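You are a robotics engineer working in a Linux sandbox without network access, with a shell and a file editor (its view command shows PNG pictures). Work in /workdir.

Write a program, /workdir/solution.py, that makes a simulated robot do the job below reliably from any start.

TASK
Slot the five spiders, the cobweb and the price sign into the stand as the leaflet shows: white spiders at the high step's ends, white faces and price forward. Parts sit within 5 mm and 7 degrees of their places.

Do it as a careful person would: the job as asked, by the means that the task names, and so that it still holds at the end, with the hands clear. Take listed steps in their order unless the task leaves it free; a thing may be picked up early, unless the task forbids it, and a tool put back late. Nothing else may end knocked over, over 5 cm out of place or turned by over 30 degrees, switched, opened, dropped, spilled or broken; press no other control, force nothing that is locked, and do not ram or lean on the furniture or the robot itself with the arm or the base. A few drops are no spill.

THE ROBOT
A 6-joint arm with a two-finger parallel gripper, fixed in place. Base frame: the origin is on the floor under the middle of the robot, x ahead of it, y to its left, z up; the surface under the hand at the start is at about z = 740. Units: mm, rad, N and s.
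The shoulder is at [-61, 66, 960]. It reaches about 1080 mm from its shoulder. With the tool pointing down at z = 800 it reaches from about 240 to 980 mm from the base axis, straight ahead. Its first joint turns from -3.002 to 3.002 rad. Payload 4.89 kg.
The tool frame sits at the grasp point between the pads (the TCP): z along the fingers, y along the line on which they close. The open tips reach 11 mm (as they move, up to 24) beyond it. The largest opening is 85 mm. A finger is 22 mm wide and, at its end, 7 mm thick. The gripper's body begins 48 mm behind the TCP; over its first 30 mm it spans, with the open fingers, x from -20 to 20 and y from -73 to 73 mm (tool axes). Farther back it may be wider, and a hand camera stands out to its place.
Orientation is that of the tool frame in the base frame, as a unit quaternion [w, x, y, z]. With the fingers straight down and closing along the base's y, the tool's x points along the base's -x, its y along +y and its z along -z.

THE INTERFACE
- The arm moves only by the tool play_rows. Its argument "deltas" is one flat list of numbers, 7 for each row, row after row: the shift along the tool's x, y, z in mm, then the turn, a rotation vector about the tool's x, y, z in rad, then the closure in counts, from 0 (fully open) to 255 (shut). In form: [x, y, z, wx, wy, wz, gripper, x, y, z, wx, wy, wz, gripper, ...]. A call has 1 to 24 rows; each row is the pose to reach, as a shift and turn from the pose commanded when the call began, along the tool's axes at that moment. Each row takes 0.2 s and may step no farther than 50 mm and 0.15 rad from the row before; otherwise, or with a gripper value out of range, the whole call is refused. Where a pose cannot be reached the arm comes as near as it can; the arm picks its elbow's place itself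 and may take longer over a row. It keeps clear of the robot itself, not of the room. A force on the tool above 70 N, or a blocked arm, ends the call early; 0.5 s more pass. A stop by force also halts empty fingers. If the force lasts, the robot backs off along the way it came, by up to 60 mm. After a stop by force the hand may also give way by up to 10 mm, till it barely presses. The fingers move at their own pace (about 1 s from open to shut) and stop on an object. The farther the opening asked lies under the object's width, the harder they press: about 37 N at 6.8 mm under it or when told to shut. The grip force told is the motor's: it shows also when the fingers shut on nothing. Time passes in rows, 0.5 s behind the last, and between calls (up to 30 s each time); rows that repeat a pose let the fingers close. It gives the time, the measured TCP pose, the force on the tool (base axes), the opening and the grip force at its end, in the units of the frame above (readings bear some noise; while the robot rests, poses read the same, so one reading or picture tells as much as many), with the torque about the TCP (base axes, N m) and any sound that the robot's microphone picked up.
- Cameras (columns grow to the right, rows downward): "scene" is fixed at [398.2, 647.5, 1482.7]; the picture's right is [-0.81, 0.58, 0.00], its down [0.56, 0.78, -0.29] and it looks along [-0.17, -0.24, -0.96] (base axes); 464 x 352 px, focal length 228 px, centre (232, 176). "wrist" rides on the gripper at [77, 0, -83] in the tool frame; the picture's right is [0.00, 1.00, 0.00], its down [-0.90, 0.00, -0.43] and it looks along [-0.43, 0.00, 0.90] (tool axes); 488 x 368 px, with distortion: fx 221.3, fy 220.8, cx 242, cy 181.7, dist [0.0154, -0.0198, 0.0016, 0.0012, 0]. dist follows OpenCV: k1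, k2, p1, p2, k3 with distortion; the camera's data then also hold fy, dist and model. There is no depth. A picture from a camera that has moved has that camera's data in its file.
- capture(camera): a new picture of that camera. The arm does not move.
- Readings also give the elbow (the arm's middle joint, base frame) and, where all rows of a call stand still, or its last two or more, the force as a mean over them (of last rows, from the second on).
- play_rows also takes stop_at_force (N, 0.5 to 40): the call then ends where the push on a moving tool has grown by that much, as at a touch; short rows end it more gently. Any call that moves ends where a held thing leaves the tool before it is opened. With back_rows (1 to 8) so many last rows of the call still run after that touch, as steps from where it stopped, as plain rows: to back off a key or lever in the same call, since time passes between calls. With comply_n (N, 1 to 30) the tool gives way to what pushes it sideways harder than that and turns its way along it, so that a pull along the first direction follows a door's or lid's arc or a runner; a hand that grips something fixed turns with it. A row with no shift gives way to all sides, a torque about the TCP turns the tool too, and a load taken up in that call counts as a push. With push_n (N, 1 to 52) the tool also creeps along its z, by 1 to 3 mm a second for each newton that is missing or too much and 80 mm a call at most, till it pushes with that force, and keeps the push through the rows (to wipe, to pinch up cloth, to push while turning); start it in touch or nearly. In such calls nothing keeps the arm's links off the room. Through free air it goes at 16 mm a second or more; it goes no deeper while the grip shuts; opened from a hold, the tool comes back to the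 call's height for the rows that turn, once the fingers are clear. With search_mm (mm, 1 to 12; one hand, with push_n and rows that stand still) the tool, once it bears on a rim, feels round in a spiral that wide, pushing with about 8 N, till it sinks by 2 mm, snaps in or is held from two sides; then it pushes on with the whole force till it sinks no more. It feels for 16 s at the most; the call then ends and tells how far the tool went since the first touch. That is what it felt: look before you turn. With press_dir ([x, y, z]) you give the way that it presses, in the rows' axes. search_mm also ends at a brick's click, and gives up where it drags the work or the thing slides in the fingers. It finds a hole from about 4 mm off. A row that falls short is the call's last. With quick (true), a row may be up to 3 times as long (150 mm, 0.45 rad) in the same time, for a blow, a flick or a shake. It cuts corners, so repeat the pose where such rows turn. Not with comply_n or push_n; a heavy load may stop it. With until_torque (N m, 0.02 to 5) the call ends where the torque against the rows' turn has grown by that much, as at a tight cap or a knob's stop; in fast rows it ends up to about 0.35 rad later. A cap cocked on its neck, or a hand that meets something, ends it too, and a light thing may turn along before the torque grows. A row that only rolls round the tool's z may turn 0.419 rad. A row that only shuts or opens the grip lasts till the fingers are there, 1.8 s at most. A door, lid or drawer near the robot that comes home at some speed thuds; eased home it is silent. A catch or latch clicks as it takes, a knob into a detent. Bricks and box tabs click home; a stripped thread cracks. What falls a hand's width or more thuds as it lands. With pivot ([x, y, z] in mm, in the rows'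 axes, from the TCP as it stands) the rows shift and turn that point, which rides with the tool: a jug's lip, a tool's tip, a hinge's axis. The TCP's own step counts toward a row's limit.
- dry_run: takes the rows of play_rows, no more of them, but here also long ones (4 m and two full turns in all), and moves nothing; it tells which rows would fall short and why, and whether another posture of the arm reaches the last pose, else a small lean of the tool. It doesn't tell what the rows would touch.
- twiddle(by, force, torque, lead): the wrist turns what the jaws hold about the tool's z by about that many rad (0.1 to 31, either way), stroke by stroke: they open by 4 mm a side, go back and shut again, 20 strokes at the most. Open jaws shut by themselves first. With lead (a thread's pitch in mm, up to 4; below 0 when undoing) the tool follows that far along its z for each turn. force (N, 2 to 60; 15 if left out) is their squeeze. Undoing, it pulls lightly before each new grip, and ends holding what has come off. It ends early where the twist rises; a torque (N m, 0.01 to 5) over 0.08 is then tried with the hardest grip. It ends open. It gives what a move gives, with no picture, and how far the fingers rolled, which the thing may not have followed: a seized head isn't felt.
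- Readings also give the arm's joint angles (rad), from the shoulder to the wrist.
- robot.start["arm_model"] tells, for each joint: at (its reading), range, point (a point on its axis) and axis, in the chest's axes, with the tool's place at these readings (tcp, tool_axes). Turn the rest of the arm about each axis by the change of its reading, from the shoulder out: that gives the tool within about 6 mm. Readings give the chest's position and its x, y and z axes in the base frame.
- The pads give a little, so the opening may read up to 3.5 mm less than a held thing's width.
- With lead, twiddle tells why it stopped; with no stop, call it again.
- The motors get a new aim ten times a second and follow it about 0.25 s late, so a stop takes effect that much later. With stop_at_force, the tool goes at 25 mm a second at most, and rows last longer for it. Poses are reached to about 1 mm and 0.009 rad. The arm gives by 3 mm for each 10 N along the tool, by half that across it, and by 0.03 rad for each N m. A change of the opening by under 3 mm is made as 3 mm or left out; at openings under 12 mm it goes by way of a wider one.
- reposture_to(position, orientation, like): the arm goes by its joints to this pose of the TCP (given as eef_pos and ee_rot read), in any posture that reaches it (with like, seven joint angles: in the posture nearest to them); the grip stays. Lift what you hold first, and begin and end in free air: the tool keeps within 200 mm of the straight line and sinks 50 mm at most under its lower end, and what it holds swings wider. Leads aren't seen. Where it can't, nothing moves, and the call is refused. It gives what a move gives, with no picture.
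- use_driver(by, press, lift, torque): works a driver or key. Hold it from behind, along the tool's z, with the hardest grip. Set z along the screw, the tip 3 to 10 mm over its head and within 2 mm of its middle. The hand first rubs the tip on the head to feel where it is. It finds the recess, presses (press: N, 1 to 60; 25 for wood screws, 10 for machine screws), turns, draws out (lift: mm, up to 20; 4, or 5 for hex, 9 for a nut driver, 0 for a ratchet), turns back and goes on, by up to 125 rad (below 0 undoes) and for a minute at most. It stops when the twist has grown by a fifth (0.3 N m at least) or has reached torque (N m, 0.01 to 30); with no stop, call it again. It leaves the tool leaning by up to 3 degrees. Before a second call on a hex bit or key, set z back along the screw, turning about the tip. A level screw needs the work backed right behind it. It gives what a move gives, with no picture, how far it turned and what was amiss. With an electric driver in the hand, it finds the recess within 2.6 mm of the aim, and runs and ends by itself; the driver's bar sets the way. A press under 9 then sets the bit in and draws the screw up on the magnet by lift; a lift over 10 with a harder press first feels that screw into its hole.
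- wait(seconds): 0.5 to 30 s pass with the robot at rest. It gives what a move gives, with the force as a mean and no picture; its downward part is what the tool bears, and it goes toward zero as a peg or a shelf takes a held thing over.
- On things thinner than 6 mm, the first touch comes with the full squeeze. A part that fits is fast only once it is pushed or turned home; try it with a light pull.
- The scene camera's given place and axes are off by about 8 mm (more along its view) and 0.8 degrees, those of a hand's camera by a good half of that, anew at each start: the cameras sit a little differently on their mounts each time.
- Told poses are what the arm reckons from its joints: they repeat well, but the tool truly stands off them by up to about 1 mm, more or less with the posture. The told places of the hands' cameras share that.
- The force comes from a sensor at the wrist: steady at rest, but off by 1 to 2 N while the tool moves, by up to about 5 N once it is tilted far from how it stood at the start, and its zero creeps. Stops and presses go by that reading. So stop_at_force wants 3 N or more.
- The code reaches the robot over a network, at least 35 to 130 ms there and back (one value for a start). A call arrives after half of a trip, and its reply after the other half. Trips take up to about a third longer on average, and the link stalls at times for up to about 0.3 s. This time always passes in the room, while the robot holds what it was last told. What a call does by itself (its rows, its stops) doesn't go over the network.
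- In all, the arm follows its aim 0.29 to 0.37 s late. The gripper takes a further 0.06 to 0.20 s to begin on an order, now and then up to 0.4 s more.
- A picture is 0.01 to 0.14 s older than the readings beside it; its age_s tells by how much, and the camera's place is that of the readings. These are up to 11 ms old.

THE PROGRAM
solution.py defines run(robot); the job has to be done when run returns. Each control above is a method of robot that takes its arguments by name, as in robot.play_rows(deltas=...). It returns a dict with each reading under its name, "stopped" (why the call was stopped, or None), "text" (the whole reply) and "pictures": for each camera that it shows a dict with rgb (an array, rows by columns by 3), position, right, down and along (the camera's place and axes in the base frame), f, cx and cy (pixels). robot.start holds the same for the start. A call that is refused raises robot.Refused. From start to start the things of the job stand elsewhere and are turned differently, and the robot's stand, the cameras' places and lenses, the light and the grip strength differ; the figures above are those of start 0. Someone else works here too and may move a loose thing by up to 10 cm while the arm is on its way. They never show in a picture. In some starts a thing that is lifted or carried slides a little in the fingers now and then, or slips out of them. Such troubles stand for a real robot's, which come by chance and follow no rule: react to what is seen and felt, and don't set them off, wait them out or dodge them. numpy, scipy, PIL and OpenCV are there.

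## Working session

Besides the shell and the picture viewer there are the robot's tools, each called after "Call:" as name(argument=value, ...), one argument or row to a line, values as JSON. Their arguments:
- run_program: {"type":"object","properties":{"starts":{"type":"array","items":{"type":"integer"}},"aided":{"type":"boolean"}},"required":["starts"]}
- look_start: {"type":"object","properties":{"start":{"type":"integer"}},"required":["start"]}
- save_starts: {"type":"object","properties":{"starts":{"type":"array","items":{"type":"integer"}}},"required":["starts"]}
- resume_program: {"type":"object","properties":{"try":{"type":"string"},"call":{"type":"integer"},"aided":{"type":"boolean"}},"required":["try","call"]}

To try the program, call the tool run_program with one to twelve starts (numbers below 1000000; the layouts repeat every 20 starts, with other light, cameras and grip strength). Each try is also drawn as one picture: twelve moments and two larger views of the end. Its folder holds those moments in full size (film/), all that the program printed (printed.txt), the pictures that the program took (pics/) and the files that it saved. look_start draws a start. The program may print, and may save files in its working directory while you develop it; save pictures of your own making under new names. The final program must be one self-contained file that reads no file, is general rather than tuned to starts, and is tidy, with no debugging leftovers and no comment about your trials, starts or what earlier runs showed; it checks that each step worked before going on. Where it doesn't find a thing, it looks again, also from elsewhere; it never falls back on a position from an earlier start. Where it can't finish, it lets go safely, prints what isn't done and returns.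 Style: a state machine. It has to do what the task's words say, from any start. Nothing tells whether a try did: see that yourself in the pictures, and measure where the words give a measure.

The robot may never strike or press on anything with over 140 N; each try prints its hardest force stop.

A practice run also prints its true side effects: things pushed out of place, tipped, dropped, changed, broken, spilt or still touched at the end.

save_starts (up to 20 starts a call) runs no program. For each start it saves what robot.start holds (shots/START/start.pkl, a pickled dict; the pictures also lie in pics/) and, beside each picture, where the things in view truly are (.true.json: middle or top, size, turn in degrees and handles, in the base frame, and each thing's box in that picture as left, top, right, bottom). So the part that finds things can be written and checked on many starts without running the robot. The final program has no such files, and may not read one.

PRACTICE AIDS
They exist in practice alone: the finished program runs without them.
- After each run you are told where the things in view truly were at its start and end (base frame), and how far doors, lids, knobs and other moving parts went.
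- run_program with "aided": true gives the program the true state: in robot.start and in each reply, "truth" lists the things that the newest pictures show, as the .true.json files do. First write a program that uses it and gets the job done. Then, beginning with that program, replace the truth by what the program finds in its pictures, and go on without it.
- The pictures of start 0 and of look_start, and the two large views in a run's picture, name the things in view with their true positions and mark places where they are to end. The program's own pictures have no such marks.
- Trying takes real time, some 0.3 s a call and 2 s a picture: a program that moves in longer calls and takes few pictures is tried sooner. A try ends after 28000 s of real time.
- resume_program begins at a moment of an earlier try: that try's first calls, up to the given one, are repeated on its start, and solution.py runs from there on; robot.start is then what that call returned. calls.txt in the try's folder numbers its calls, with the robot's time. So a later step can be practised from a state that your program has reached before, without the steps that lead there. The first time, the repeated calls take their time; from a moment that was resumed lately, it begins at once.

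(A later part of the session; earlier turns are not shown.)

Call:
run_program(
  starts=[20,21,22,23,24,25,26,27,28,29,30,31],
)

```text
start 20: the program ran to its end; ended at 706 s after 468 calls; force stops 0; side effects: sp board right tipped; picture: runs/032_start20/film.png
truly, at the start (base frame, mm): stepped display stand middle [332.0, 474.0, 772.0], turned 124.0 degrees; brown display spider middle [18.0, 661.0, 803.0], turned -40.0 degrees; brown display spider middle [517.0, 192.0, 803.0], turned -54.0 degrees; brown display spider middle [614.0, 262.0, 803.0], turned -54.0 degrees; white display spider middle [56.0, 707.0, 803.0], turned -40.0 degrees; white display spider middle [565.0, 227.0, 803.0], turned -54.0 degrees; cobweb cutout middle [93.0, 751.0, 836.0], turned -40.0 degrees; price sign middle [468.0, 157.0, 782.0], turned -54.0 degrees; spider and cobweb board middle [37.0, 684.0, 751.0], turned -40.0 degrees; dust cap middle [-18.0, 845.0, 760.0], turned -45.0 degrees; focus lens middle [28.0, 891.0, 763.0], turned -45.0 degrees; spacer ring middle [-67.0, 894.0, 764.0], turned -45.0 degrees; air nozzle middle [74.0, 937.0, 775.0], turned -45.0 degrees; lens parts board middle [4.0, 916.0, 751.0], turned -45.0 degrees
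truly, at the end (base frame, mm): stepped display stand middle [332.0, 474.0, 772.0], turned 124.0 degrees; brown display spider middle [321.0, 467.0, 844.0], turned 124.0 degrees; brown display spider middle [422.0, 408.0, 799.0], turned 124.0 degrees; brown display spider middle [309.0, 585.0, 799.0], turned 124.0 degrees; white display spider middle [244.0, 581.0, 844.0], turned 124.0 degrees; white display spider middle [383.0, 359.0, 851.0], turned 121.0 degrees; cobweb cutout middle [290.0, 446.0, 877.0], turned 124.0 degrees; price sign middle [463.0, 163.0, 769.0], turned -56.0 degrees; folded orange t-shirt middle [717.0, 32.0, 771.0], turned -44.0 degrees; folded orange t-shirt middle [722.0, 42.0, 750.0], turned -46.0 degrees; spider and price board middle [460.0, 465.0, 801.0], turned 39.0 degrees; orange t-shirt middle [749.0, 380.0, 772.0], its own corners (two of the hem, then the upper outer ends) [[696.0, 321.0, 741.0], [741.0, 378.0, 741.0], [853.0, 345.0, 741.0], [656.0, 396.0, 741.0]], the middle of its top edge [824.0, 423.0, 745.0], 21% lying open
find_stand: too many tries to find the stand
find_stand: too many tries to find the stand
find_stand: too many tries to find the stand
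find_stand: the stand was not found
Not done: no price sign is in slot 7.

start 21: the program ran to its end; ended at 528 s after 326 calls; force stops 0; side effects: none; picture: runs/032_start21/film.png
truly, at the start (base frame, mm): stepped display stand middle [389.0, 326.0, 772.0], turned 128.0 degrees; brown display spider middle [120.0, 530.0, 803.0], turned -44.0 degrees; brown display spider middle [599.0, 53.0, 803.0], turned -60.0 degrees; brown display spider middle [702.0, 114.0, 803.0], turned -60.0 degrees; white display spider middle [161.0, 573.0, 803.0], turned -44.0 degrees; white display spider middle [651.0, 84.0, 803.0], turned -60.0 degrees; cobweb cutout middle [202.0, 614.0, 836.0], turned -44.0 degrees; price sign middle [547.0, 23.0, 782.0], turned -60.0 degrees; spider leaflet middle [588.0, 496.0, 873.0], turned -52.0 degrees; spider and cobweb board middle [141.0, 551.0, 751.0], turned -44.0 degrees
truly, at the end (base frame, mm): stepped display stand middle [389.0, 326.0, 772.0], turned 128.0 degrees; brown display spider middle [378.0, 317.0, 844.0], turned 128.0 degrees; brown display spider middle [488.0, 269.0, 799.0], turned 128.0 degrees; brown display spider middle [358.0, 434.0, 799.0], turned 128.0 degrees; white display spider middle [293.0, 425.0, 844.0], turned 128.0 degrees; white display spider middle [464.0, 209.0, 844.0], turned 128.0 degrees; cobweb cutout middle [349.0, 294.0, 877.0], turned 128.0 degrees; price sign middle [423.0, 351.0, 778.0], turned 128.0 degrees; spider leaflet middle [588.0, 496.0, 873.0], turned -52.0 degrees; spider and price board middle [625.0, 69.0, 751.0], turned -60.0 degrees; orange t-shirt middle [819.0, 239.0, 772.0], its own corners (two of the hem, then the upper outer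 ends) [[767.0, 179.0, 741.0], [812.0, 236.0, 741.0], [924.0, 204.0, 741.0], [726.0, 254.0, 741.0]], the middle of its top edge [894.0, 282.0, 745.0], 21% lying open; spider and cobweb board middle [141.0, 552.0, 751.0], turned -44.0 degrees
All seven cut-outs are in their slots.

start 22: the program ran to its end; ended at 1489 s after 1023 calls; force stops 0; side effects: none; picture: runs/032_start22/film.png
truly, at the start (base frame, mm): stepped display stand middle [395.0, 618.0, 772.0], turned -34.0 degrees; brown display spider middle [116.0, 786.0, 803.0], turned -42.0 degrees; brown display spider middle [605.0, 314.0, 803.0], turned -45.0 degrees; brown display spider middle [690.0, 399.0, 803.0], turned -45.0 degrees; white display spider middle [156.0, 831.0, 803.0], turned -42.0 degrees; white display spider middle [647.0, 357.0, 803.0], turned -45.0 degrees; cobweb cutout middle [194.0, 874.0, 836.0], turned -42.0 degrees; price sign middle [563.0, 272.0, 782.0], turned -45.0 degrees; spider and price board middle [626.0, 336.0, 751.0], turned -45.0 degrees
truly, at the end (base frame, mm): stepped display stand middle [395.0, 618.0, 772.0], turned -34.0 degrees; brown display spider middle [403.0, 630.0, 844.0], turned -35.0 degrees; brown display spider middle [458.0, 524.0, 799.0], turned -34.0 degrees; brown display spider middle [284.0, 642.0, 799.0], turned -34.0 degrees; white display spider middle [289.0, 707.0, 844.0], turned -34.0 degrees; white display spider middle [517.0, 552.0, 844.0], turned -34.0 degrees; cobweb cutout middle [424.0, 660.0, 877.0], turned -34.0 degrees; price sign middle [562.0, 268.0, 769.0], turned -44.0 degrees; spider and price board middle [541.0, 386.0, 761.0], turned -89.0 degrees; folded orange t-shirt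 middle [788.0, 173.0, 771.0], turned -44.0 degrees; folded orange t-shirt middle [792.0, 183.0, 750.0], turned -46.0 degrees; orange t-shirt middle [819.0, 521.0, 772.0], its own corners (two of the hem, then the upper outer ends) [[767.0, 462.0, 741.0], [812.0, 519.0, 741.0], [924.0, 487.0, 741.0], [726.0, 537.0, 741.0]], the middle of its top edge [894.0, 565.0, 745.0], 21% lying open
return_to_rest: too many tries to slot the cut-out in
return_to_rest: too many tries to slot the cut-out in
return_to_rest: too many tries to slot the cut-out in
return_to_rest: too many tries to slot the cut-out in
Not done: no price sign is in slot 7.

start 23: the program ran to its end; ended at 800 s after 572 calls; force stops 0; side effects: none; picture: runs/032_start23/film.png
truly, at the start (base frame, mm): stepped display stand middle [335.0, 406.0, 772.0], turned 42.0 degrees; brown display spider middle [22.0, 604.0, 803.0], turned -41.0 degrees; brown display spider middle [526.0, 149.0, 803.0], turned -42.0 degrees; brown display spider middle [606.0, 239.0, 803.0], turned -42.0 degrees; white display spider middle [61.0, 649.0, 803.0], turned -41.0 degrees; white display spider middle [566.0, 194.0, 803.0], turned -42.0 degrees; cobweb cutout middle [99.0, 693.0, 836.0], turned -41.0 degrees; price sign middle [486.0, 105.0, 782.0], turned -42.0 degrees; spider and cobweb board middle [41.0, 627.0, 751.0], turned -41.0 degrees; dust cap middle [18.0, 810.0, 760.0], turned -45.0 degrees; spacer ring middle [-32.0, 859.0, 764.0], turned -45.0 degrees; focus lens middle [64.0, 856.0, 763.0], turned -45.0 degrees
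truly, at the end (base frame, mm): stepped display stand middle [293.0, 468.0, 772.0], turned 58.0 degrees; brown display spider middle [384.0, 535.0, 799.0], turned 58.0 degrees; brown display spider middle [274.0, 356.0, 799.0], turned 58.0 degrees; brown display spider middle [321.0, 509.0, 833.0], turned 131.0 degrees; white display spider middle [353.0, 593.0, 844.0], turned 58.0 degrees; white display spider middle [209.0, 357.0, 844.0], turned 58.0 degrees; cobweb cutout middle [245.0, 497.0, 877.0], turned 58.0 degrees; price sign middle [487.0, 104.0, 768.0], turned -43.0 degrees; spider and price board middle [379.0, 353.0, 762.0], turned -15.0 degrees; folded orange t-shirt middle [753.0, -3.0, 771.0], turned -44.0 degrees; folded orange t-shirt middle [757.0, 7.0, 750.0], turned -46.0 degrees; orange t-shirt middle [784.0, 345.0, 772.0], its own corners (two of the hem, then the upper outer ends) [[731.0, 285.0, 741.0], [776.0, 343.0, 741.0], [888.0, 310.0, 741.0], [691.0, 360.0, 741.0]], the middle of its top edge [859.0, 388.0, 745.0], 21% lying open
find_stand: the stand was not found
find_stand: the stand was not found
find_stand: the stand was not found
find_stand: the stand was not found
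Not done: no price sign is in slot 7.

start 24: the program ran to its end; ended at 1447 s after 1015 calls; force stops 0; side effects: none; picture: runs/032_start24/film.png
truly, at the start (base frame, mm): stepped display stand middle [395.0, 449.0, 772.0], turned -43.0 degrees; brown display spider middle [54.0, 630.0, 803.0], turned -46.0 degrees; brown display spider middle [532.0, 124.0, 803.0], turned -60.0 degrees; brown display spider middle [635.0, 185.0, 803.0], turned -60.0 degrees; white display spider middle [97.0, 671.0, 803.0], turned -46.0 degrees; white display spider middle [583.0, 154.0, 803.0], turned -60.0 degrees; cobweb cutout middle [139.0, 711.0, 836.0], turned -46.0 degrees; price sign middle [480.0, 93.0, 782.0], turned -60.0 degrees; spider and cobweb board middle [75.0, 650.0, 751.0], turned -46.0 degrees; dust cap middle [18.0, 810.0, 760.0], turned -45.0 degrees
truly, at the end (base frame, mm): stepped display stand middle [395.0, 449.0, 772.0], turned -43.0 degrees; brown display spider middle [289.0, 489.0, 799.0], turned -42.0 degrees; brown display spider middle [444.0, 347.0, 799.0], turned -43.0 degrees; brown display spider middle [404.0, 460.0, 844.0], turned -43.0 degrees; white display spider middle [303.0, 553.0, 844.0], turned -43.0 degrees; white display spider middle [506.0, 366.0, 844.0], turned -43.0 degrees; cobweb cutout middle [431.0, 489.0, 877.0], turned -43.0 degrees; price sign middle [483.0, 94.0, 769.0], turned 26.0 degrees; spider and price board middle [482.0, 208.0, 761.0], turned -112.0 degrees; folded orange t-shirt middle [753.0, -3.0, 771.0], turned -44.0 degrees; folded orange t-shirt middle [757.0, 7.0, 750.0], turned -46.0 degrees; orange t-shirt middle [784.0, 345.0, 772.0], its own corners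 (two of the hem, then the upper outer ends) [[731.0, 285.0, 741.0], [776.0, 343.0, 741.0], [888.0, 310.0, 741.0], [691.0, 360.0, 741.0]], the middle of its top edge [859.0, 388.0, 745.0], 21% lying open
carry: it slipped out of the fingers
return_to_rest: too many tries to slot the cut-out in
return_to_rest: too many tries to slot the cut-out in
return_to_rest: too many tries to slot the cut-out in
return_to_rest: too many tries to slot the cut-out in
Not done: no price sign is in slot 7.

start 25: the program ran to its end; ended at 571 s after 326 calls; force stops 0; side effects: none; picture: runs/032_start25/film.png
truly, at the start (base frame, mm): stepped display stand middle [331.0, 401.0, 772.0], turned -146.0 degrees; brown display spider middle [6.0, 639.0, 803.0], turned -44.0 degrees; brown display spider middle [448.0, 202.0, 803.0], turned -51.0 degrees; brown display spider middle [541.0, 278.0, 803.0], turned -51.0 degrees; white display spider middle [48.0, 682.0, 803.0], turned -44.0 degrees; white display spider middle [494.0, 240.0, 803.0], turned -51.0 degrees; cobweb cutout middle [88.0, 723.0, 836.0], turned -44.0 degrees; price sign middle [401.0, 165.0, 782.0], turned -51.0 degrees
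truly, at the end (base frame, mm): stepped display stand middle [330.0, 402.0, 772.0], turned -146.0 degrees; brown display spider middle [393.0, 496.0, 799.0], turned -145.0 degrees; brown display spider middle [220.0, 378.0, 799.0], turned -145.0 degrees; brown display spider middle [339.0, 389.0, 844.0], turned -146.0 degrees; white display spider middle [224.0, 313.0, 844.0], turned -146.0 degrees; white display spider middle [452.0, 469.0, 844.0], turned -146.0 degrees; cobweb cutout middle [361.0, 358.0, 877.0], turned -146.0 degrees; price sign middle [306.0, 437.0, 778.0], turned -145.0 degrees; spider and price board middle [340.0, 201.0, 785.0], turned -90.0 degrees; spider and cobweb board middle [27.0, 661.0, 751.0], turned -44.0 degrees; spider leaflet middle [504.0, 766.0, 873.0], turned -36.0 degrees
All seven cut-outs are in their slots.

start 26: the program ran to its end; ended at 1424 s after 1055 calls; force stops 0; side effects: sp board right tipped; picture: runs/032_start26/film.png
truly, at the start (base frame, mm): stepped display stand middle [510.0, 456.0, 772.0], turned -48.0 degrees; brown display spider middle [227.0, 631.0, 803.0], turned -32.0 degrees; brown display spider middle [663.0, 117.0, 803.0], turned -44.0 degrees; brown display spider middle [747.0, 203.0, 803.0], turned -44.0 degrees; white display spider middle [259.0, 681.0, 803.0], turned -32.0 degrees; white display spider middle [705.0, 160.0, 803.0], turned -44.0 degrees; cobweb cutout middle [290.0, 730.0, 836.0], turned -32.0 degrees; price sign middle [621.0, 74.0, 782.0], turned -44.0 degrees
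truly, at the end (base frame, mm): stepped display stand middle [510.0, 456.0, 772.0], turned -48.0 degrees; brown display spider middle [408.0, 506.0, 799.0], turned -48.0 degrees; brown display spider middle [554.0, 343.0, 802.0], turned -48.0 degrees; brown display spider middle [520.0, 465.0, 844.0], turned -48.0 degrees; white display spider middle [428.0, 568.0, 844.0], turned -48.0 degrees; white display spider middle [612.0, 362.0, 844.0], turned -48.0 degrees; cobweb cutout middle [552.0, 493.0, 877.0], turned -48.0 degrees; price sign middle [621.0, 73.0, 769.0], turned -43.0 degrees; spider and price board middle [739.0, 264.0, 755.0], turned 125.0 degrees; folded orange t-shirt middle [894.0, -3.0, 771.0], turned -44.0 degrees; folded orange t-shirt middle [898.0, 7.0, 750.0], turned -46.0 degrees; orange t-shirt middle [925.0, 345.0, 772.0], its own corners (two of the hem, then the upper outer ends) [[873.0, 285.0, 741.0], [918.0, 343.0, 741.0], [1030.0, 310.0, 741.0], [832.0, 360.0, 741.0]], the middle of its top edge [1000.0, 388.0, 745.0], 20% lying open
return_to_rest: too many tries to slot the cut-out in
return_to_rest: too many tries to slot the cut-out in
return_to_rest: too many tries to slot the cut-out in
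return_to_rest: too many tries to slot the cut-out in
Not done: no price sign is in slot 7.

start 27: the program ran to its end; ended at 615 s after 381 calls; force stops 0; side effects: none; picture: runs/032_start27/film.png
truly, at the start (base frame, mm): stepped display stand middle [410.0, 505.0, 772.0], turned 102.0 degrees; brown display spider middle [158.0, 706.0, 803.0], turned -40.0 degrees; brown display spider middle [621.0, 185.0, 803.0], turned -47.0 degrees; brown display spider middle [708.0, 267.0, 803.0], turned -47.0 degrees; white display spider middle [196.0, 752.0, 803.0], turned -40.0 degrees; white display spider middle [665.0, 226.0, 803.0], turned -47.0 degrees; cobweb cutout middle [233.0, 797.0, 836.0], turned -40.0 degrees; price sign middle [578.0, 144.0, 782.0], turned -47.0 degrees
truly, at the end (base frame, mm): stepped display stand middle [410.0, 505.0, 772.0], turned 102.0 degrees; brown display spider middle [396.0, 502.0, 844.0], turned 102.0 degrees; brown display spider middle [430.0, 617.0, 799.0], turned 102.0 degrees; brown display spider middle [474.0, 411.0, 799.0], turned 102.0 degrees; white display spider middle [366.0, 637.0, 844.0], turned 102.0 degrees; white display spider middle [425.0, 368.0, 844.0], turned 102.0 degrees; cobweb cutout middle [355.0, 493.0, 877.0], turned 102.0 degrees; price sign middle [451.0, 514.0, 778.0], turned 102.0 degrees; spider leaflet middle [650.0, 752.0, 873.0], turned -52.0 degrees; orange t-shirt middle [855.0, 415.0, 772.0], its own corners (two of the hem, then the upper outer ends) [[802.0, 356.0, 741.0], [847.0, 413.0, 741.0], [959.0, 381.0, 741.0], [762.0, 431.0, 741.0]], the middle of its top edge [930.0, 459.0, 745.0], 21% lying open
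All seven cut-outs are in their slots.

start 28: the program ran to its end; ended at 204 s after 137 calls; force stops 0; side effects: none; picture: runs/032_start28/film.png
truly, at the start (base frame, mm): stepped display stand middle [408.0, 556.0, 772.0], turned 78.0 degrees; brown display spider middle [172.0, 723.0, 803.0], turned -39.0 degrees; brown display spider middle [624.0, 228.0, 803.0], turned -54.0 degrees; brown display spider middle [722.0, 298.0, 803.0], turned -54.0 degrees; white display spider middle [210.0, 770.0, 803.0], turned -39.0 degrees; white display spider middle [673.0, 263.0, 803.0], turned -54.0 degrees; cobweb cutout middle [247.0, 814.0, 836.0], turned -39.0 degrees; price sign middle [575.0, 193.0, 782.0], turned -54.0 degrees
truly, at the end (base frame, mm): stepped display stand middle [408.0, 556.0, 772.0], turned 78.0 degrees; brown display spider middle [173.0, 723.0, 803.0], turned -39.0 degrees; brown display spider middle [624.0, 228.0, 803.0], turned -54.0 degrees; brown display spider middle [722.0, 298.0, 803.0], turned -54.0 degrees; white display spider middle [210.0, 770.0, 803.0], turned -39.0 degrees; cobweb cutout middle [354.0, 567.0, 877.0], turned 78.0 degrees; price sign middle [575.0, 193.0, 782.0], turned -54.0 degrees; spider and cobweb board middle [191.0, 746.0, 751.0], turned -39.0 degrees; dust cap middle [124.0, 916.0, 760.0], turned -45.0 degrees; focus lens middle [170.0, 962.0, 763.0], turned -45.0 degrees; spacer ring middle [74.0, 965.0, 764.0], turned -45.0 degrees; lens parts board middle [145.0, 986.0, 751.0], turned -45.0 degrees; air nozzle middle [216.0, 1008.0, 775.0], turned -45.0 degrees; lens tube middle [166.0, 1057.0, 775.0], turned -45.0 degrees
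carry: the stand is out of reach
carry: the stand is out of reach
carry: the stand is out of reach
back_off: it slipped out of the fingers
choose: the arm cannot take a brown spider to its slot
Not done: no brown spider is in slot 2.
Not done: no white spider is in slot 3.
Not done: no white spider is in slot 4.
Not done: no brown spider is in slot 5.
Not done: no brown spider is in slot 6.
Not done: no price sign is in slot 7.

start 29: the program ran to its end; ended at 1218 s after 814 calls; force stops 0; side effects: none; picture: runs/032_start29/film.png
truly, at the start (base frame, mm): stepped display stand middle [290.0, 418.0, 772.0], turned -6.0 degrees; brown display spider middle [6.0, 629.0, 803.0], turned -50.0 degrees; brown display spider middle [490.0, 163.0, 803.0], turned -47.0 degrees; brown display spider middle [577.0, 246.0, 803.0], turned -47.0 degrees; white display spider middle [52.0, 668.0, 803.0], turned -50.0 degrees; white display spider middle [533.0, 204.0, 803.0], turned -47.0 degrees; cobweb cutout middle [97.0, 705.0, 836.0], turned -50.0 degrees; price sign middle [446.0, 122.0, 782.0], turned -47.0 degrees; spider and price board middle [511.0, 184.0, 751.0], turned -47.0 degrees; folded orange t-shirt middle [717.0, 32.0, 771.0], turned -44.0 degrees
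truly, at the end (base frame, mm): stepped display stand middle [290.0, 420.0, 772.0], turned -7.0 degrees; brown display spider middle [7.0, 629.0, 803.0], turned -50.0 degrees; spider and cobweb board middle [29.0, 649.0, 751.0], turned -50.0 degrees; lens parts board middle [4.0, 916.0, 751.0], turned -45.0 degrees; air nozzle middle [74.0, 937.0, 775.0], turned -45.0 degrees
check: it did not stay in its slot
search: the dropped brown spider was not found
return_to_rest: too many tries to slot the cut-out in
return_to_rest: too many tries to slot the cut-out in
return_to_rest: too many tries to slot the cut-out in
Not done: no brown spider is in slot 5.
Not done: no brown spider is in slot 6.
Not done: no price sign is in slot 7.

start 30: the program ran to its end; ended at 968 s after 781 calls; force stops 0; side effects: none; picture: runs/032_start30/film.png
truly, at the start (base frame, mm): stepped display stand middle [476.0, 168.0, 772.0], turned -147.0 degrees; brown display spider middle [395.0, 519.0, 803.0], turned -94.0 degrees; brown display spider middle [456.0, -189.0, 803.0], turned -71.0 degrees; brown display spider middle [569.0, -150.0, 803.0], turned -71.0 degrees; white display spider middle [455.0, 515.0, 803.0], turned -94.0 degrees; white display spider middle [512.0, -169.0, 803.0], turned -71.0 degrees; cobweb cutout middle [513.0, 511.0, 836.0], turned -94.0 degrees; price sign middle [399.0, -208.0, 782.0], turned -71.0 degrees; spider leaflet middle [816.0, 175.0, 873.0], turned -95.0 degrees; spider and price board middle [484.0, -179.0, 751.0], turned -71.0 degrees
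truly, at the end (base frame, mm): stepped display stand middle [476.0, 168.0, 772.0], turned -147.0 degrees; brown display spider middle [394.0, 493.0, 803.0], turned -94.0 degrees; brown display spider middle [456.0, -189.0, 803.0], turned -71.0 degrees; brown display spider middle [569.0, -150.0, 803.0], turned -71.0 degrees; white display spider middle [456.0, 515.0, 803.0], turned -94.0 degrees; white display spider middle [512.0, -169.0, 803.0], turned -71.0 degrees; cobweb cutout middle [507.0, 120.0, 877.0], turned -147.0 degrees; price sign middle [399.0, -208.0, 782.0], turned -71.0 degrees; spider and cobweb board middle [426.0, 517.0, 751.0], turned -94.0 degrees; focus lens middle [600.0, 660.0, 763.0], turned -90.0 degrees; lens parts board middle [600.0, 695.0, 751.0], turned -90.0 degrees
return_to_rest: too many tries to slot the cut-out in
return_to_rest: too many tries to slot the cut-out in
return_to_rest: too many tries to slot the cut-out in
return_to_rest: too many tries to slot the cut-out in
Not done: no brown spider is in slot 2.
Not done: no white spider is in slot 3.
Not done: no white spider is in slot 4.
Not done: no brown spider is in slot 5.
Not done: no brown spider is in slot 6.
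Not done: no price sign is in slot 7.

start 31: the program ran to its end; ended at 594 s after 340 calls; force stops 0; side effects: none; picture: runs/032_start31/film.png
truly, at the start (base frame, mm): stepped display stand middle [561.0, 499.0, 772.0], turned -39.0 degrees; brown display spider middle [212.0, 619.0, 803.0], turned -28.0 degrees; brown display spider middle [742.0, 184.0, 803.0], turned -39.0 degrees; brown display spider middle [818.0, 278.0, 803.0], turned -39.0 degrees; white display spider middle [240.0, 672.0, 803.0], turned -28.0 degrees; white display spider middle [780.0, 231.0, 803.0], turned -39.0 degrees; cobweb cutout middle [267.0, 723.0, 836.0], turned -28.0 degrees; price sign middle [705.0, 138.0, 782.0], turned -39.0 degrees; spider and price board middle [761.0, 208.0, 751.0], turned -39.0 degrees
truly, at the end (base frame, mm): stepped display stand middle [561.0, 499.0, 772.0], turned -39.0 degrees; brown display spider middle [570.0, 511.0, 844.0], turned -39.0 degrees; brown display spider middle [452.0, 532.0, 799.0], turned -39.0 degrees; brown display spider middle [551.0, 371.0, 754.0], turned -63.0 degrees; white display spider middle [462.0, 596.0, 844.0], turned -39.0 degrees; white display spider middle [673.0, 578.0, 763.0], turned -146.0 degrees; cobweb cutout middle [588.0, 546.0, 879.0], turned -38.0 degrees; price sign middle [534.0, 466.0, 778.0], turned -39.0 degrees; spider and price board middle [631.0, 364.0, 794.0], turned -42.0 degrees; spider leaflet middle [774.0, 677.0, 873.0], turned -63.0 degrees; spider and cobweb board middle [225.0, 645.0, 751.0], turned -28.0 degrees
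All seven cut-outs are in their slots.
```

```bash
cd /workdir; grep -n -A14 'chose price' runs/032_start22/log.txt | head -60 | cut -c1-220; echo; grep -A12 'chose price' runs/032_start21/log.txt | cut -c1-220;  echo; grep -A12 'chose price' runs/024_start2/log.txt | cut -c1-220; cat dev/a_base.py dev/b_arm.py
```

```text
166:  chose price sign [563.43 271.72] [  0. -59.  19.] [ 0.  0. 47.] [180.  -0.   0.] roll [-2.08 -1.67 -1.67]
167-> sight 6 t 473.1 call 269
168-  [v040]
169-  sight 0.94 [-0.92 -2.31  0.01 -2.28 -0.01  2.17] 
170-> grasp 6 t 478.3 call 273
171-  hold 3.1 30.0 [-0.   -0.05  0.    0.21  0.    0.02] [ 0.41 -0.57  0.  ]
172-> carry 6 t 488.6 call 277
173-  [v041]
174-  stand [-0.42  0.24  0.    0.    0.   -0.09] [6]
175-> feel 6 t 500.1 call 283
176-  [v042]
177-  feel early 4.31 band -7.49 tips [ 0.7   0.   18.98] 
178-> regrip 6 t 507.9 call 287
179-  hold 2.9 29.9 [ 0.   -0.21  0.   -0.25 -0.    0.14] [ 0.58  0.39 -0.2 ]
180-> feel_again 6 t 513.7 call 291

  chose price sign [547.26  24.22] [  0. -59.  19.] [ 0.  0. 47.] [-0. -0.  0.] roll [ 0.81 -1.73 -1.73]
> sight 6 t 457.7 call 282
  [v041]
  sight 0.93 [-0.1   0.07 -0.01 -1.25  0.   -0.98] 
> grasp 6 t 467.4 call 287
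  hold 2.8 20.0 [-0.   -0.17  0.   -0.2   0.   -0.27] [-0.98 -0.71  0.1 ]
> carry 6 t 476.9 call 291
  [v042]
  stand [ 0.13 -0.25  0.    0.    0.   -0.08] [6]
> feel 6 t 490.0 call 297
  [v043]
  feel early 0.29 band 2.28 tips [-0.9   0.   14.46] 
> regrip 6 t 498.3 call 301

"""Slots five spiders, a cobweb and a price sign into a stepped stand, in the leaflet's order.

Lengths are in mm, angles in rad, poses are 4x4 matrices in the base frame. The stand and the
cut-outs share one convention: x to the right seen from the front, y to the back, z up.
"""
from contextlib import suppress
from functools import lru_cache
from itertools import product

import cv2
import numpy as np
from scipy.ndimage import grey_closing, map_coordinates, uniform_filter, uniform_filter1d
from scipy.optimize import least_squares, minimize
from scipy.spatial.transform import Rotation
from scipy.stats import siegelslopes

# ---------------------------------------------------------------- geometry

X, Y, Z = np.eye(3)
inv = np.linalg.inv
rad = np.radians


def shift(x=0.0, y=0.0, z=0.0):
    pose = np.eye(4)
    pose[:3, 3] = x, y, z
    return pose


def turn(vector):
    pose = np.eye(4)
    pose[:3, :3] = cv2.Rodrigues(np.array(vector, float))[0]
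    return pose


def upright(x, y, z, yaw):
    return shift(x, y, z) @ turn(Z * yaw)


def apply(pose, points):
    return np.asarray(points, float) @ pose[:3, :3].T + pose[:3, 3]


def yaw_of(pose):
    return np.arctan2(-pose[0, 1], pose[1, 1])


def wrap(angle):
    return (angle + np.pi) % (2 * np.pi) - np.pi


def attitude(yaw, tilt=0.0, lean=0.0):
    """The tool pointing down, then tilted in the plane of its pads and leant across it."""
    return turn(Z * yaw) @ turn(X * lean) @ turn(Y * (np.pi - tilt))


def angles_of(pose):
    yaw, lean = yaw_of(pose), np.arcsin(pose[2, 1])
    along = attitude(yaw, 0, lean)[:3, :3].T @ pose[:3, 2]
    return np.array([yaw, np.arctan2(-along[0], along[2]), lean])


# ---------------------------------------------------------------- the arm

TABLE = 740.0
TIPS = 24.0                         # shut finger tips beyond the TCP
SHOULDER = np.array([60.0, 0.0, 960.0])     # on the first joint's axis
ARM_FOLDED, ARM_LENGTH = 165.0, 805.0
WRIST_BACK, WRIST_ASIDE, WRIST_AHEAD = 242.0, 134.0, 100.0
CAMERA = shift(77, 0, -83) @ turn(Y * -0.4446) @ turn(Z * np.pi / 2)
OPEN, AJAR, FREE, LOOSE, SHUT = 0, 180, 215, 238, 255
HAND = np.array([                   # boxes round the hand in the tool frame: middle, half size
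    [0, 0, 5, 11, 20, 19], [0, 0, -30, 20, 55, 18], [0, 0, -65, 20, 70, 20],
    [0, 0, -100, 40, 45, 50], [70, 0, -85, 38, 18, 25], [0, 0, -225, 55, 55, 80]], float)
SLIM_HAND = np.vstack([[[0, 0, TIPS - (near + far) / 2, 11 if far < 50 else 20, half, (far - near) / 2]
                        for near, far, half in ((0, 18, 12), (18, 38, 19), (38, 49, 34), (49, 62, 46), (62, 76, 57))],
                       [0, 0, -70, 20, 67, 18], HAND[3:]])
WIDE_HAND = np.vstack([[0, 0, -8, 11, 48, 10], [0, 0, -35, 15, 70, 17], [0, 0, -65, 20, 73, 20], HAND[3:]])


class Trouble(Exception):
    """A step could not be done. The text says why."""


class Dropped(Trouble):
    """The fingers lost what they held."""


def jaws_for(opening):
    return round(SHUT - 3 * opening)


def tips_at(opening):
    """How far the finger tips reach beyond the TCP at an opening."""
    return np.sqrt(57.5 ** 2 - (opening / 2 - 5.7) ** 2) - 33


def polar(position):
    x, y = position[:2] - SHOULDER[:2]
    return np.hypot(x, y), np.arctan2(y, x)


def heading(pose):
    """The first joint's angle at a tool pose."""
    radius, bearing = polar(apply(pose, -Z * WRIST_BACK))
    return bearing - np.arcsin(min(1.0, WRIST_ASIDE / radius))


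def wrist_roll(pose):
    """The last joint's angle at a tool pose. It cannot pass through half a turn."""
    across = turn(Z * heading(pose))[:3, 1]
    return np.arctan2(across @ pose[:3, 0], across @ pose[:3, 1])


def stretch(pose):
    """From the shoulder to the fourth joint at a tool pose: how far out, and how far up."""
    outward, across = turn(Z * heading(pose))[:3, :2].T
    ahead = np.cross(pose[:3, 2], across)
    joint = apply(pose, -Z * WRIST_BACK) - WRIST_AHEAD * ahead / np.linalg.norm(ahead) - SHOULDER
    return joint @ outward, joint[2]


def within_reach(pose):
    """The pose, drawn toward the base as far as the stretched arm needs it."""
    out, up = stretch(pose)
    return shift(*turn(Z * heading(pose))[:3, 0] * min(0, np.sqrt(ARM_LENGTH ** 2 - up ** 2) - out)) @ pose


def leeway(pose):
    """Roughly how far the tool can go from a pose before a joint is at its end."""
    span = np.hypot(*stretch(pose))
    return min(span - ARM_FOLDED, ARM_LENGTH + 8 - span, 100 * (2.97 - abs(wrist_roll(pose))))


def line(start, goal, step, bow=0.0, hump=0.0):
    """Poses from start to goal, turning the way round that the wrist allows.

    The way is straight, or bowed away from the base and humped upward by so much.
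    """
    first, last = (np.r_[pose[:3, 3], angles_of(pose)] for pose in (start, goal))
    for values, pose in ((first, start), (last, goal)):
        values[3] = heading(pose) + wrap(values[3] - heading(pose))
    change = last - first
    length = np.linalg.norm(change[:3]) + 3 * (abs(bow) + hump)
    count = int(max(length / step, np.abs(change[3:]).sum() / 0.12)) + 1
    detour = apply(turn(Z * polar(first + change / 2)[1]), [bow, 0, hump])
    poses = []
    for share in np.arange(1, count + 1) / count:
        values = first + change * share
        poses.append(shift(*values[:3] + detour * np.sin(np.pi * share)) @ attitude(*values[3:]))
    return poses


def clearance(pose, boxes, points):
    """How near boxes that ride with the tool come to any of the points."""
    beyond = np.abs(apply(inv(pose), points)[:, None] - boxes[:, :3]) - boxes[:, 3:]
    return np.linalg.norm(np.maximum(beyond, 0), axis=2).min()


def lowest(pose, boxes):
    """How far down boxes that ride with the tool reach."""
    return (apply(pose, boxes[:, :3])[:, 2] - boxes[:, 3:] @ np.abs(pose[2, :3])).min()


def looking(eye, target, yaw):
    """The tool pose that puts the hand camera at eye, facing target."""
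    along = (target - eye) / np.linalg.norm(target - eye)
    right = turn(Z * yaw)[:3, 1]
    right = right - along * (right @ along)
    right /= np.linalg.norm(right)
    camera = shift(*eye)
    camera[:3, :3] = np.column_stack([right, np.cross(along, right), along])
    return camera @ inv(CAMERA)


class Arm:
    def __init__(self, robot):
        self.robot = robot
        self.reading = robot.start
        self.jaws, self.shut = OPEN, False

    @property
    def pose(self):
        w, x, y, z = self.reading["ee_rot"]
        return shift(*self.reading["eef_pos"]) @ turn(Rotation.from_quat([x, y, z, w]).as_rotvec())

    @property
    def force(self):
        return np.array(self.reading["wrist_force"])

    @property
    def holding(self):
        return self.jaws == SHUT and self.reading["finger_gap"] > 1.2

    def rows(self, poses):
        back, rows, before = inv(self.pose), [], np.zeros(3)
        for pose in poses:
            step = back @ pose
            vector = Rotation.from_matrix(step[:3, :3]).as_rotvec()
            if np.linalg.norm(vector - before) > np.pi:     # past half a turn: go on the same way round
                vector *= 1 - 2 * np.pi / np.linalg.norm(vector)
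            rows += [*step[:3, 3], *vector, self.jaws]
            before = vector
        return [float(value) for value in rows]

    def can_follow(self, path):
        sparse = [path[i] for i in np.unique(np.linspace(0, len(path) - 1, 24).astype(int))]
        try:
            reply = self.robot.dry_run(deltas=self.rows(sparse))
            if reply.get("would fall short"): trace('  dry', reply['text'].replace('\n', ' | ')[17:120], sparse[-1][:3, 3].round())  #D
            return not reply.get("would fall short")
        except self.robot.Refused:
            trace('  dry refused')  #D
            return False

    def follow(self, path, stop_at=None):
        """Goes through these poses. Tells whether a touch of stop_at newtons ended it early."""
        options = {"stop_at_force": stop_at} if stop_at else {}
        held = self.holding and self.shut
        self.shut = self.jaws == SHUT
        for part in np.array_split(path, -(-len(path) // 24)):
            try:
                self.reading = self.robot.play_rows(deltas=self.rows(part), **options)
            except self.robot.Refused as refusal:
                raise Trouble(f"a move was refused: {refusal}")
            stopped = self.reading["stopped"]
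            if (held and not self.holding) or "left the tool" in (stopped or ""):
                raise Dropped("it slipped out of the fingers")
            if stopped and stop_at and "as was asked" in stopped:
                return True
            if stopped or "out of reach" in self.reading["text"]:
                trace('  !!', self.reading['text'].replace('\n', ' | '))  #D
                raise Trouble(stopped or "the arm fell short")
        return False

    def move(self, goal, step=40.0, stop_at=None):
        return self.follow(line(self.pose, goal, step), stop_at)

    def rise(self, height, step=40.0):
        self.move(shift(z=height) @ self.pose, step)

    def set_jaws(self, jaws):
        self.jaws = jaws
        self.follow([self.pose])

    def picture(self):
        self.follow([self.pose])
        return self.robot.capture(camera="wrist")["pictures"]["wrist"]
```

View /workdir/runs/032_start22/film.png

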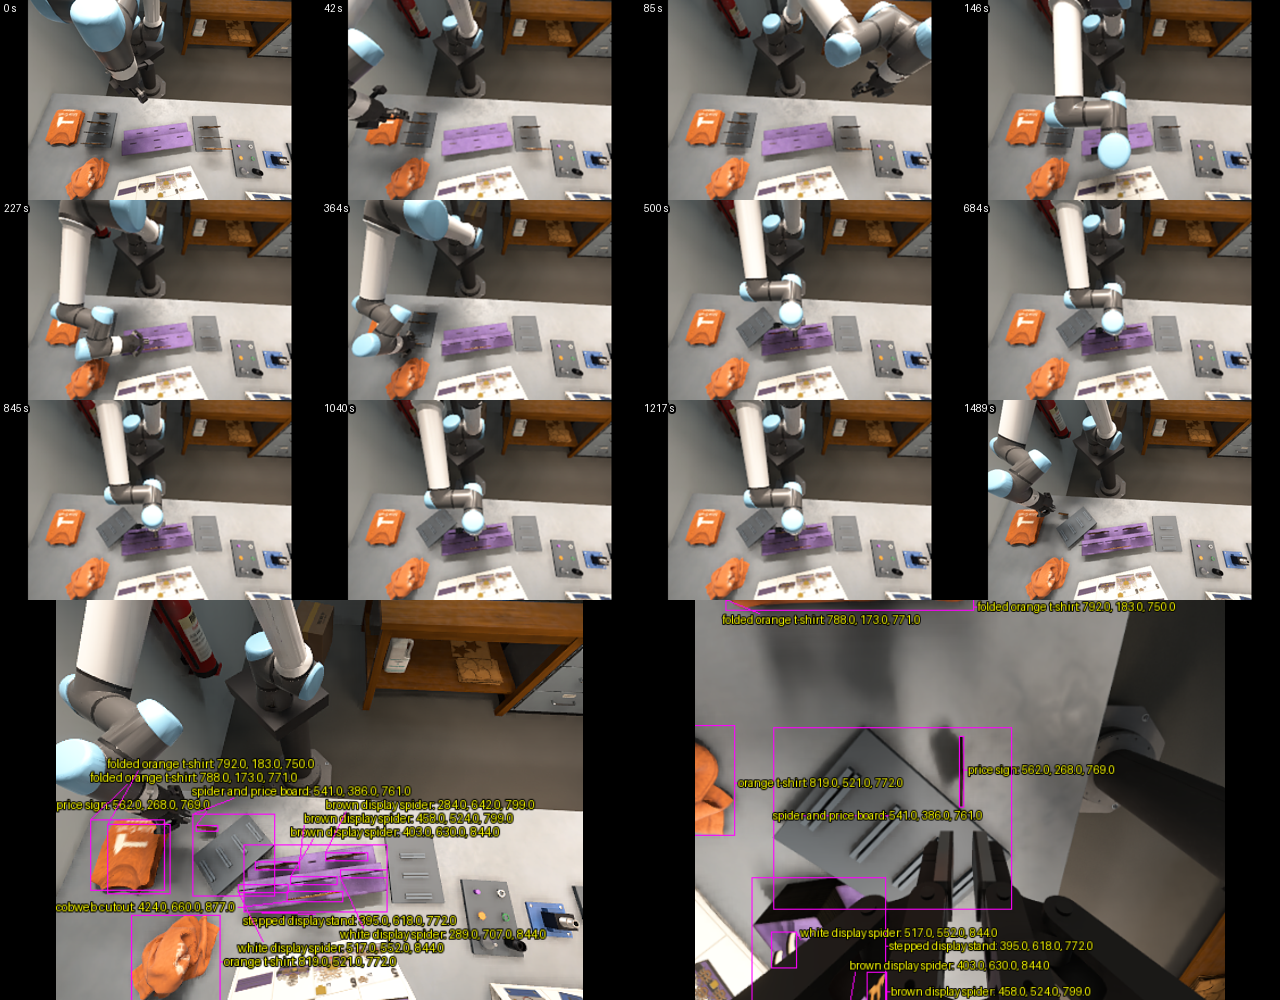

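```bash
cd /workdir; ls runs/032_start22/film runs/032_start22 | head -30 | tr '\n' ' '; echo; sed -n 100,200p runs/032_start22/log.txt | cut -c1-200; sed -n '269,284p' runs/032_start22/calls.txt | cut -c1-260
```

```text
runs/032_start22: calls.txt film film.png log.txt pics printed.txt s000.pkl s005.pkl s026.pkl s046.pkl s049.pkl s053.pkl s057.pkl s063.pkl s067.pkl s073.pkl s075.pkl s079.pkl s082.pkl s087.pkl s091.pkl s097.pkl s101.pkl s1016.pkl s105.pkl s110.pkl s113.pkl s119.pkl s121.pkl 
  [v027]
  stand [ 0.43 -0.24  0.    0.    0.   -0.01] [6, 5, 3]
> feel 3 t 321.6 call 173
  [v028]
  feel early -0.0 band 1.11 tips [ 1.01  0.   24.28] 
> insert 3 t 330.6 call 177
  peck [-0.  0.] [ 0.24 -0.17 -0.8 ] [1.   0.31 0.3 ]
  push [  1.    0.6 -10.2] [3.18 1.91 3.6 ]
> release 3 t 339.2 call 182
  released F [0.28 0.31 0.3 ]
> check 3 t 344.2 call 184
  [v029]
  seated 3 0.91 [-0.66  0.    1.26  0.15  0.24  0.  ] True 
> choose 3 t 347.0 call 188
  chose brown spider [689.46 399.34] [-105.  -59.   19.] [27.  0. 56.] [180.  -0.   0.] roll [-1.97 -1.51 -1.55]
> sight 4 t 347.0 call 191
  [v030]
  sight 0.91 [-0.12 -1.17  0.   -0.22  0.   -0.5 ] 
> grasp 4 t 356.7 call 196
  hold 2.9 29.8 [ 0.   -0.11  0.   -0.04 -0.    0.23] [ 0.43 -0.42 -0.1 ]
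> carry 4 t 366.6 call 200
  [v031]
  stand [-0.4   0.56  0.    0.    0.    0.12] [6, 4]
> feel 4 t 379.5 call 206
  [v032]
  feel early -0.1 band 0.13 tips [-0.37  0.   23.58] 
> regrip 4 t 388.5 call 210
  hold 2.9 30.7 [ 0.   -0.3   0.    0.34 -0.   -0.36] [0.67 0.09 0.1 ]
> feel_again 4 t 395.2 call 214
  [v033]
  feel early 0.04 band -0.14 tips [26.78  0.   56.02] 
> insert 4 t 398.2 call 217
  peck [-0.  0.] [ 0.2   0.3  -4.27] [ 0.47 -0.16  0.4 ]
  push [ -0.21   0.86 -10.04] [ 0.48 -0.89  4.1 ]
> release 4 t 406.6 call 222
  released F [0.22 0.75 0.3 ]
> check 4 t 410.1 call 224
  [v034]
  seated 4 0.85 [-0.25  0.    0.28 -0.14 -0.15 -0.  ] True 
> choose 4 t 413.1 call 228
  chose brown spider [604.53 314.5 ] [105. -59.  19.] [-27.   0.  56.] [180.  -0.   0.] roll [-2.05 -1.83 -1.79]
> sight 5 t 413.1 call 231
  [v035]
  sight 0.94 [ 0.13 -1.49  0.   -1.81 -0.   -0.85] 
> grasp 5 t 419.6 call 235
  hold 2.9 29.7 [-0.   -0.12  0.    0.04  0.    0.06] [0.21 0.21 0.4 ]
> carry 5 t 429.6 call 239
  [v036]
  stand [ 0.4  -0.59  0.    0.    0.   -0.1 ] [5, 6]
> feel 5 t 440.2 call 245
  [v037]
  feel early 0.0 band 0.25 tips [ 0.24  0.   24.48] 
> regrip 5 t 449.0 call 249
  hold 2.9 30.0 [-0.   -0.31  0.   -0.1   0.   -0.24] [ 0.13  0.69 -0.2 ]
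> feel_again 5 t 455.7 call 253
  [v038]
  feel early 0.14 band None tips [-27.25   0.    56.02] 
> insert 5 t 458.6 call 256
  peck [-0.  0.] [-0.56  0.36 -2.06] [-0.25  0.55  0.8 ]
  push [ -0.26   0.23 -10.02] [-2.1   2.93  4.9 ]
> release 5 t 466.1 call 260
  released F [0.55 0.25 0.4 ]
> check 5 t 470.1 call 262
  [v039]
  seated 5 0.85 [-0.27  0.    0.41 -0.2  -0.12 -0.  ] True 
> choose 5 t 473.1 call 266
  chose price sign [563.43 271.72] [  0. -59.  19.] [ 0.  0. 47.] [180.  -0.   0.] roll [-2.08 -1.67 -1.67]
> sight 6 t 473.1 call 269
  [v040]
  sight 0.94 [-0.92 -2.31  0.01 -2.28 -0.01  2.17] 
> grasp 6 t 478.3 call 273
  hold 3.1 30.0 [-0.   -0.05  0.    0.21  0.    0.02] [ 0.41 -0.57  0.  ]
> carry 6 t 488.6 call 277
  [v041]
  stand [-0.42  0.24  0.    0.    0.   -0.09] [6]
> feel 6 t 500.1 call 283
  [v042]
  feel early 4.31 band -7.49 tips [ 0.7   0.   18.98] 
> regrip 6 t 507.9 call 287
  hold 2.9 29.9 [ 0.   -0.21  0.   -0.25 -0.    0.14] [ 0.58  0.39 -0.2 ]
> feel_again 6 t 513.7 call 291
  [v043]
  feel early -0.1 band 11.58 tips [ 0.3   0.   28.48] 
> regrip 6 t 517.3 call 294
  hold 3.1 29.6 [-0.   -0.54  0.   -0.11  0.   -0.22] [-0.53  0.97  0.  ]
> feel_again 6 t 523.2 call 298
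  [v044]
  feel early -0.1 band -0.47 tips [-0.08  0.   47.48] 
> insert 6 t 526.8 call 301
  peck [ 0. -0.] [ 0.29  0.26 -0.6 ] [0.  0.  0.6]
  push [-0.24  0.51 -1.2 ] [-0.67  0.27  0.9 ]
  peck [-0.8  0.2] [-1.34 -0.43 -0.2 ] [0.22 0.03 0.1 ]
  peck [-0.6  0.6] [-0.06  0.15 -0.4 ] [0.08 0.42 0.1 ]
  peck [-0.8  1.2] [-0.77  0.88 -1.3 ] [ 0.47 -0.16  1.2 ]
  push [-0.79  1.09 -1.4 ] [ 0.42 -0.8   1.6 ]
  peck [-1.   0.4] [-0.97  1.1  -1.  ] [ 0.27  0.67 -0.2 ]
  push [-0.72  1.2  -1.2 ] [ 0.5   0.34 -0.2 ]
  peck [0.4 1. ] [-0.6   1.09 -1.5 ] [0.39 0.14 0.8 ]
  push [-0.3   1.12 -1.5 ] [-0.03  0.22  0.9 ]
  peck [0.6 1.2] [ 0.55  1.46 -0.9 ] [-0.17 -0.11  0.1 ]
  push [ 0.15  1.52 -1.1 ] [ 0.01 -0.72  0.7 ]
269 474.4 s dry_run
270 474.7 s dry_run
271 477.3 s play_rows
272 478.3 s play_rows
273 478.4 s capture
274 480.1 s play_rows
275 485.3 s play_rows
276 486.8 s play_rows
277 488.6 s play_rows
278 488.9 s dry_run
279 492.6 s play_rows
280 496.4 s play_rows
281 497.4 s play_rows
282 497.5 s capture
283 500.1 s play_rows
284 504.8 s play_rows
```

```bash
cd /workdir; ls runs/032_start22/film; ls runs/032_start22/pics | head -5; ls runs/032_start22/pics | wc -l; cat tmp/show.py; cat dev/load.py; for s in 20 21 22 23 24 25 26 27 31; do echo == $s; grep 'sight 0' runs/032_start$s/log.txt | cut -c1-80; done
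```

```text
00_0s.png
01_42s.png
02_85s.png
03_146s.png
04_227s.png
05_364s.png
06_500s.png
07_684s.png
08_845s.png
09_1040s.png
10_1217s.png
11_1489s.png
000_scene.json
000_scene.png
000_wrist.json
000_wrist.png
001_scene.json
130
import sys,pickle,cv2,numpy as np
def load(f): return pickle.load(open(f,'rb'))
def mont(files,out,scale=2,cols=2):
    ims=[]
    for f in files:
        im=load(f)['pic']['rgb'][:,:,::-1] if f.endswith('pkl') else cv2.imread(f)
        im=cv2.resize(im,None,fx=scale,fy=scale,interpolation=cv2.INTER_CUBIC); cv2.putText(im,f.split('/')[-1],(5,20),0,0.6,(0,255,255),1); ims.append(im)
    H=max(i.shape[0] for i in ims); W=max(i.shape[1] for i in ims)
    ims=[cv2.copyMakeBorder(i,0,H-i.shape[0],0,W-i.shape[1],0) for i in ims]
    while len(ims)%cols: ims.append(np.zeros_like(ims[0]))
    cv2.imwrite(out,np.vstack([np.hstack(ims[i:i+cols]) for i in range(0,len(ims),cols)]))
if __name__=='__main__': mont(sys.argv[4:],sys.argv[1],float(sys.argv[2]),int(sys.argv[3]))
import pickle,time,sys,json,glob
exec(''.join(open(f).read() for f in ['a_base.py','b_arm.py','c_shapes.py','d_view.py','e_parts.py','f_job.py']))
trace=print
np.set_printoptions(suppress=True,precision=2,linewidth=200)
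L=lambda s,n: pickle.load(open(f'../runs/009_start{s}/{n}.pkl','rb'))
KIND={'brown display spider':'brown spider','white display spider':'white spider','cobweb cutout':'cobweb','price sign':'price sign'}
def tpose(t,z=753): return upright(*t['centre'][:2], z, rad(t['yaw']))
def six(r): return np.r_[r[:3, 3], np.degrees(Rotation.from_matrix(r[:3, :3]).as_rotvec())]
def rect(v,P,xr=(-75,75),zr=(-5,110),res=0.25,y=-1.5):
    xs,zs=np.meshgrid(np.arange(*xr,res),np.arange(zr[1],zr[0],-res))
    uv=v.project(apply(P,np.stack([xs,0*xs+y,zs],-1))).astype(np.float32)
    return cv2.remap(np.clip(v.rgb-8,0,255).astype(np.uint8),uv[...,0],uv[...,1],cv2.INTER_CUBIC)
def overlay(im,shape,xr=(-75,75),zr=(-5,110),res=0.25):
    im=np.ascontiguousarray(im); cs,_=cv2.findContours(shape.mask,cv2.RETR_LIST,cv2.CHAIN_APPROX_NONE)
    for c in cs:
        p=c[:,0]/4+[shape.LEFT,shape.BOTTOM]; q=np.column_stack([(p[:,0]-xr[0])/res,(zr[1]-p[:,1])/res])
        cv2.polylines(im,[np.int32(np.round(q))],True,(0,255,255),1)
    return im
== 20
> sight 0 t 95.6 call 49
  sight 0.84 [ 0.27  2.78 -0.    1.72 -0.    0.21] 
  sight 0.96 [ 0.18  0.3  -0.   -0.11 -0.   -0.1 ] 
  sight 0.93 [-0.43  0.01  0.   -0.47 -0.   -0.14] 
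  sight 0.88 [-0.1   0.49 -0.    0.07  0.   -0.03] 
  sight 0.96 [-0.02 -0.07  0.   -0.2   0.    0.11] 
  sight 0.95 [-0.14 -0.03 -0.   -0.21  0.   -0.05] 
  sight 0.94 [-0.04 -0.96 -0.01 -1.92 -0.   -1.09] 
== 21
> sight 0 t 79.0 call 45
  sight 0.84 [-0.04  2.73 -0.01  2.17  0.   -0.22] 
  sight 0.94 [-0.46  0.36  0.    0.31  0.   -0.31] 
  sight 0.92 [-0.51  0.24 -0.    0.14 -0.    0.07] 
  sight 0.9 [-0.2   0.73 -0.   -0.04  0.   -0.22] 
  sight 0.93 [-0.12  0.38 -0.   -0.13  0.   -0.  ] 
  sight 0.94 [-0.47  0.87 -0.   -0.04  0.   -0.41] 
  sight 0.93 [-0.1   0.07 -0.01 -1.25  0.   -0.98] 
== 22
> sight 0 t 99.2 call 49
  sight 0.86 [-0.2   2.58 -0.    1.92  0.    0.26] 
  sight 0.95 [ 0.41 -0.2  -0.    0.12  0.   -0.06] 
  sight 0.89 [-0.22 -0.02 -0.    0.   -0.    0.12] 
  sight 0.92 [ 0.05 -0.25  0.   -0.16  0.   -0.06] 
  sight 0.91 [-0.12 -1.17  0.   -0.22  0.   -0.5 ] 
  sight 0.94 [ 0.13 -1.49  0.   -1.81 -0.   -0.85] 
  sight 0.94 [-0.92 -2.31  0.01 -2.28 -0.01  2.17] 
== 23
> sight 0 t 53.3 call 37
  sight 0.89 [-0.31  2.54 -0.    1.65 -0.    0.09] 
  sight 0.95 [-0.58  1.22 -0.   -0.2  -0.    0.03] 
  sight 0.93 [-0.19  1.   -0.   -0.31 -0.   -0.18] 
  sight 0.94 [-0.02  0.69 -0.   -0.23  0.   -0.22] 
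  sight 0.95 [-0.34  0.86 -0.   -0.2   0.   -0.02] 
  sight 0.96 [-0.18  0.18 -0.   -0.32  0.   -0.12] 
  sight 0.94 [-0.51  0.91 -0.02 -1.31 -0.01 -1.15] 
== 24
> sight 0 t 97.5 call 49
  sight 0.87 [-0.47  2.21 -0.01  1.68 -0.    0.24] 
  sight 0.93 [ 0.19  0.48  0.   -0.25  0.   -0.  ] 
  sight 0.93 [-0.26  0.08  0.   -0.33  0.    0.01] 
  sight 0.93 [-0.35  0.8  -0.   -0.06 -0.    0.02] 
  sight 0.92 [ 0.03  2.11 -0.01 -0.41  0.   -0.15] 
  sight 0.95 [-0.45  0.68 -0.   -0.02  0.   -0.14] 
  sight 0.94 [-0.26  2.76  0.    0.01  0.   -0.18] 
  sight 0.94 [-0.67  2.79 -0.07 -2.08  0.01  2.18] 
== 25
> sight 0 t 100.5 call 52
  sight 0.87 [ 0.16  2.72 -0.    1.89 -0.    0.42] 
  sight 0.93 [-0.53 -0.3  -0.   -0.26 -0.   -0.35] 
  sight 0.92 [-0.32 -1.31  0.   -0.12 -0.   -0.31] 
  sight 0.94 [-0.   -0.22 -0.    0.02  0.   -0.08] 
  sight 0.94 [-0.03  0.11 -0.    0.06  0.   -0.18] 
  sight 0.94 [ 0.   -0.85  0.   -0.   -0.   -0.42] 
  sight 0.94 [ 0.37 -1.72  0.   -2.   -0.    1.32] 
== 26
> sight 0 t 94.2 call 49
  sight 0.86 [ 0.3   1.4  -0.01  1.81 -0.   -0.3 ] 
  sight 0.94 [ 0.35  0.21 -0.   -0.21 -0.   -0.  ] 
  sight 0.86 [ 0.09 -0.42 -0.   -0.12  0.   -0.06] 
  sight 0.92 [ 0.41  0.28 -0.   -0.29  0.   -0.19] 
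  sight 0.95 [-0.25 -0.27 -0.    0.12 -0.   -0.4 ] 
  sight 0.96 [ 0.18  0.33  0.    0.07  0.   -0.36] 
  sight 0.94 [-1.4  -0.19 -0.01 -1.66  0.    2.27] 
== 27
> sight 0 t 96.0 call 49
  sight 0.86 [ 0.05  1.13 -0.01  1.68 -0.    0.14] 
  sight 0.96 [-0.11  0.48  0.    0.19  0.   -0.25] 
  sight 0.92 [-0.6  -0.54  0.   -0.08  0.   -0.11] 
  sight 0.88 [ 0.13  1.66  0.    0.12  0.   -0.11] 
  sight 0.92 [ 0.12 -0.06 -0.   -0.06  0.   -0.12] 
  sight 0.94 [ 0.25  1.62  0.    0.11  0.   -0.07] 
  sight 0.94 [ 0.08  1.65 -0.02 -1.35  0.   -0.09] 
== 31
> sight 0 t 152.4 call 66
  sight 0.79 [-0.29  3.15 -0.    1.92  0.   -0.7 ] 
  sight 0.95 [-0.33 -0.03 -0.    0.05  0.   -0.4 ] 
  sight 0.85 [-0.51 -0.24 -0.    0.03  0.   -0.43] 
  sight 0.93 [ 0.73 -0.21 -0.   -0.08  0.   -0.16] 
  sight 0.94 [-0.27 -1.25 -0.    0.11 -0.   -0.62] 
  sight 0.93 [-0.26 -0.89 -0.    0.08  0.   -0.58] 
  sight 0.95 [ 1.07 -1.98  0.   -1.72  0.   -1.92] 
```

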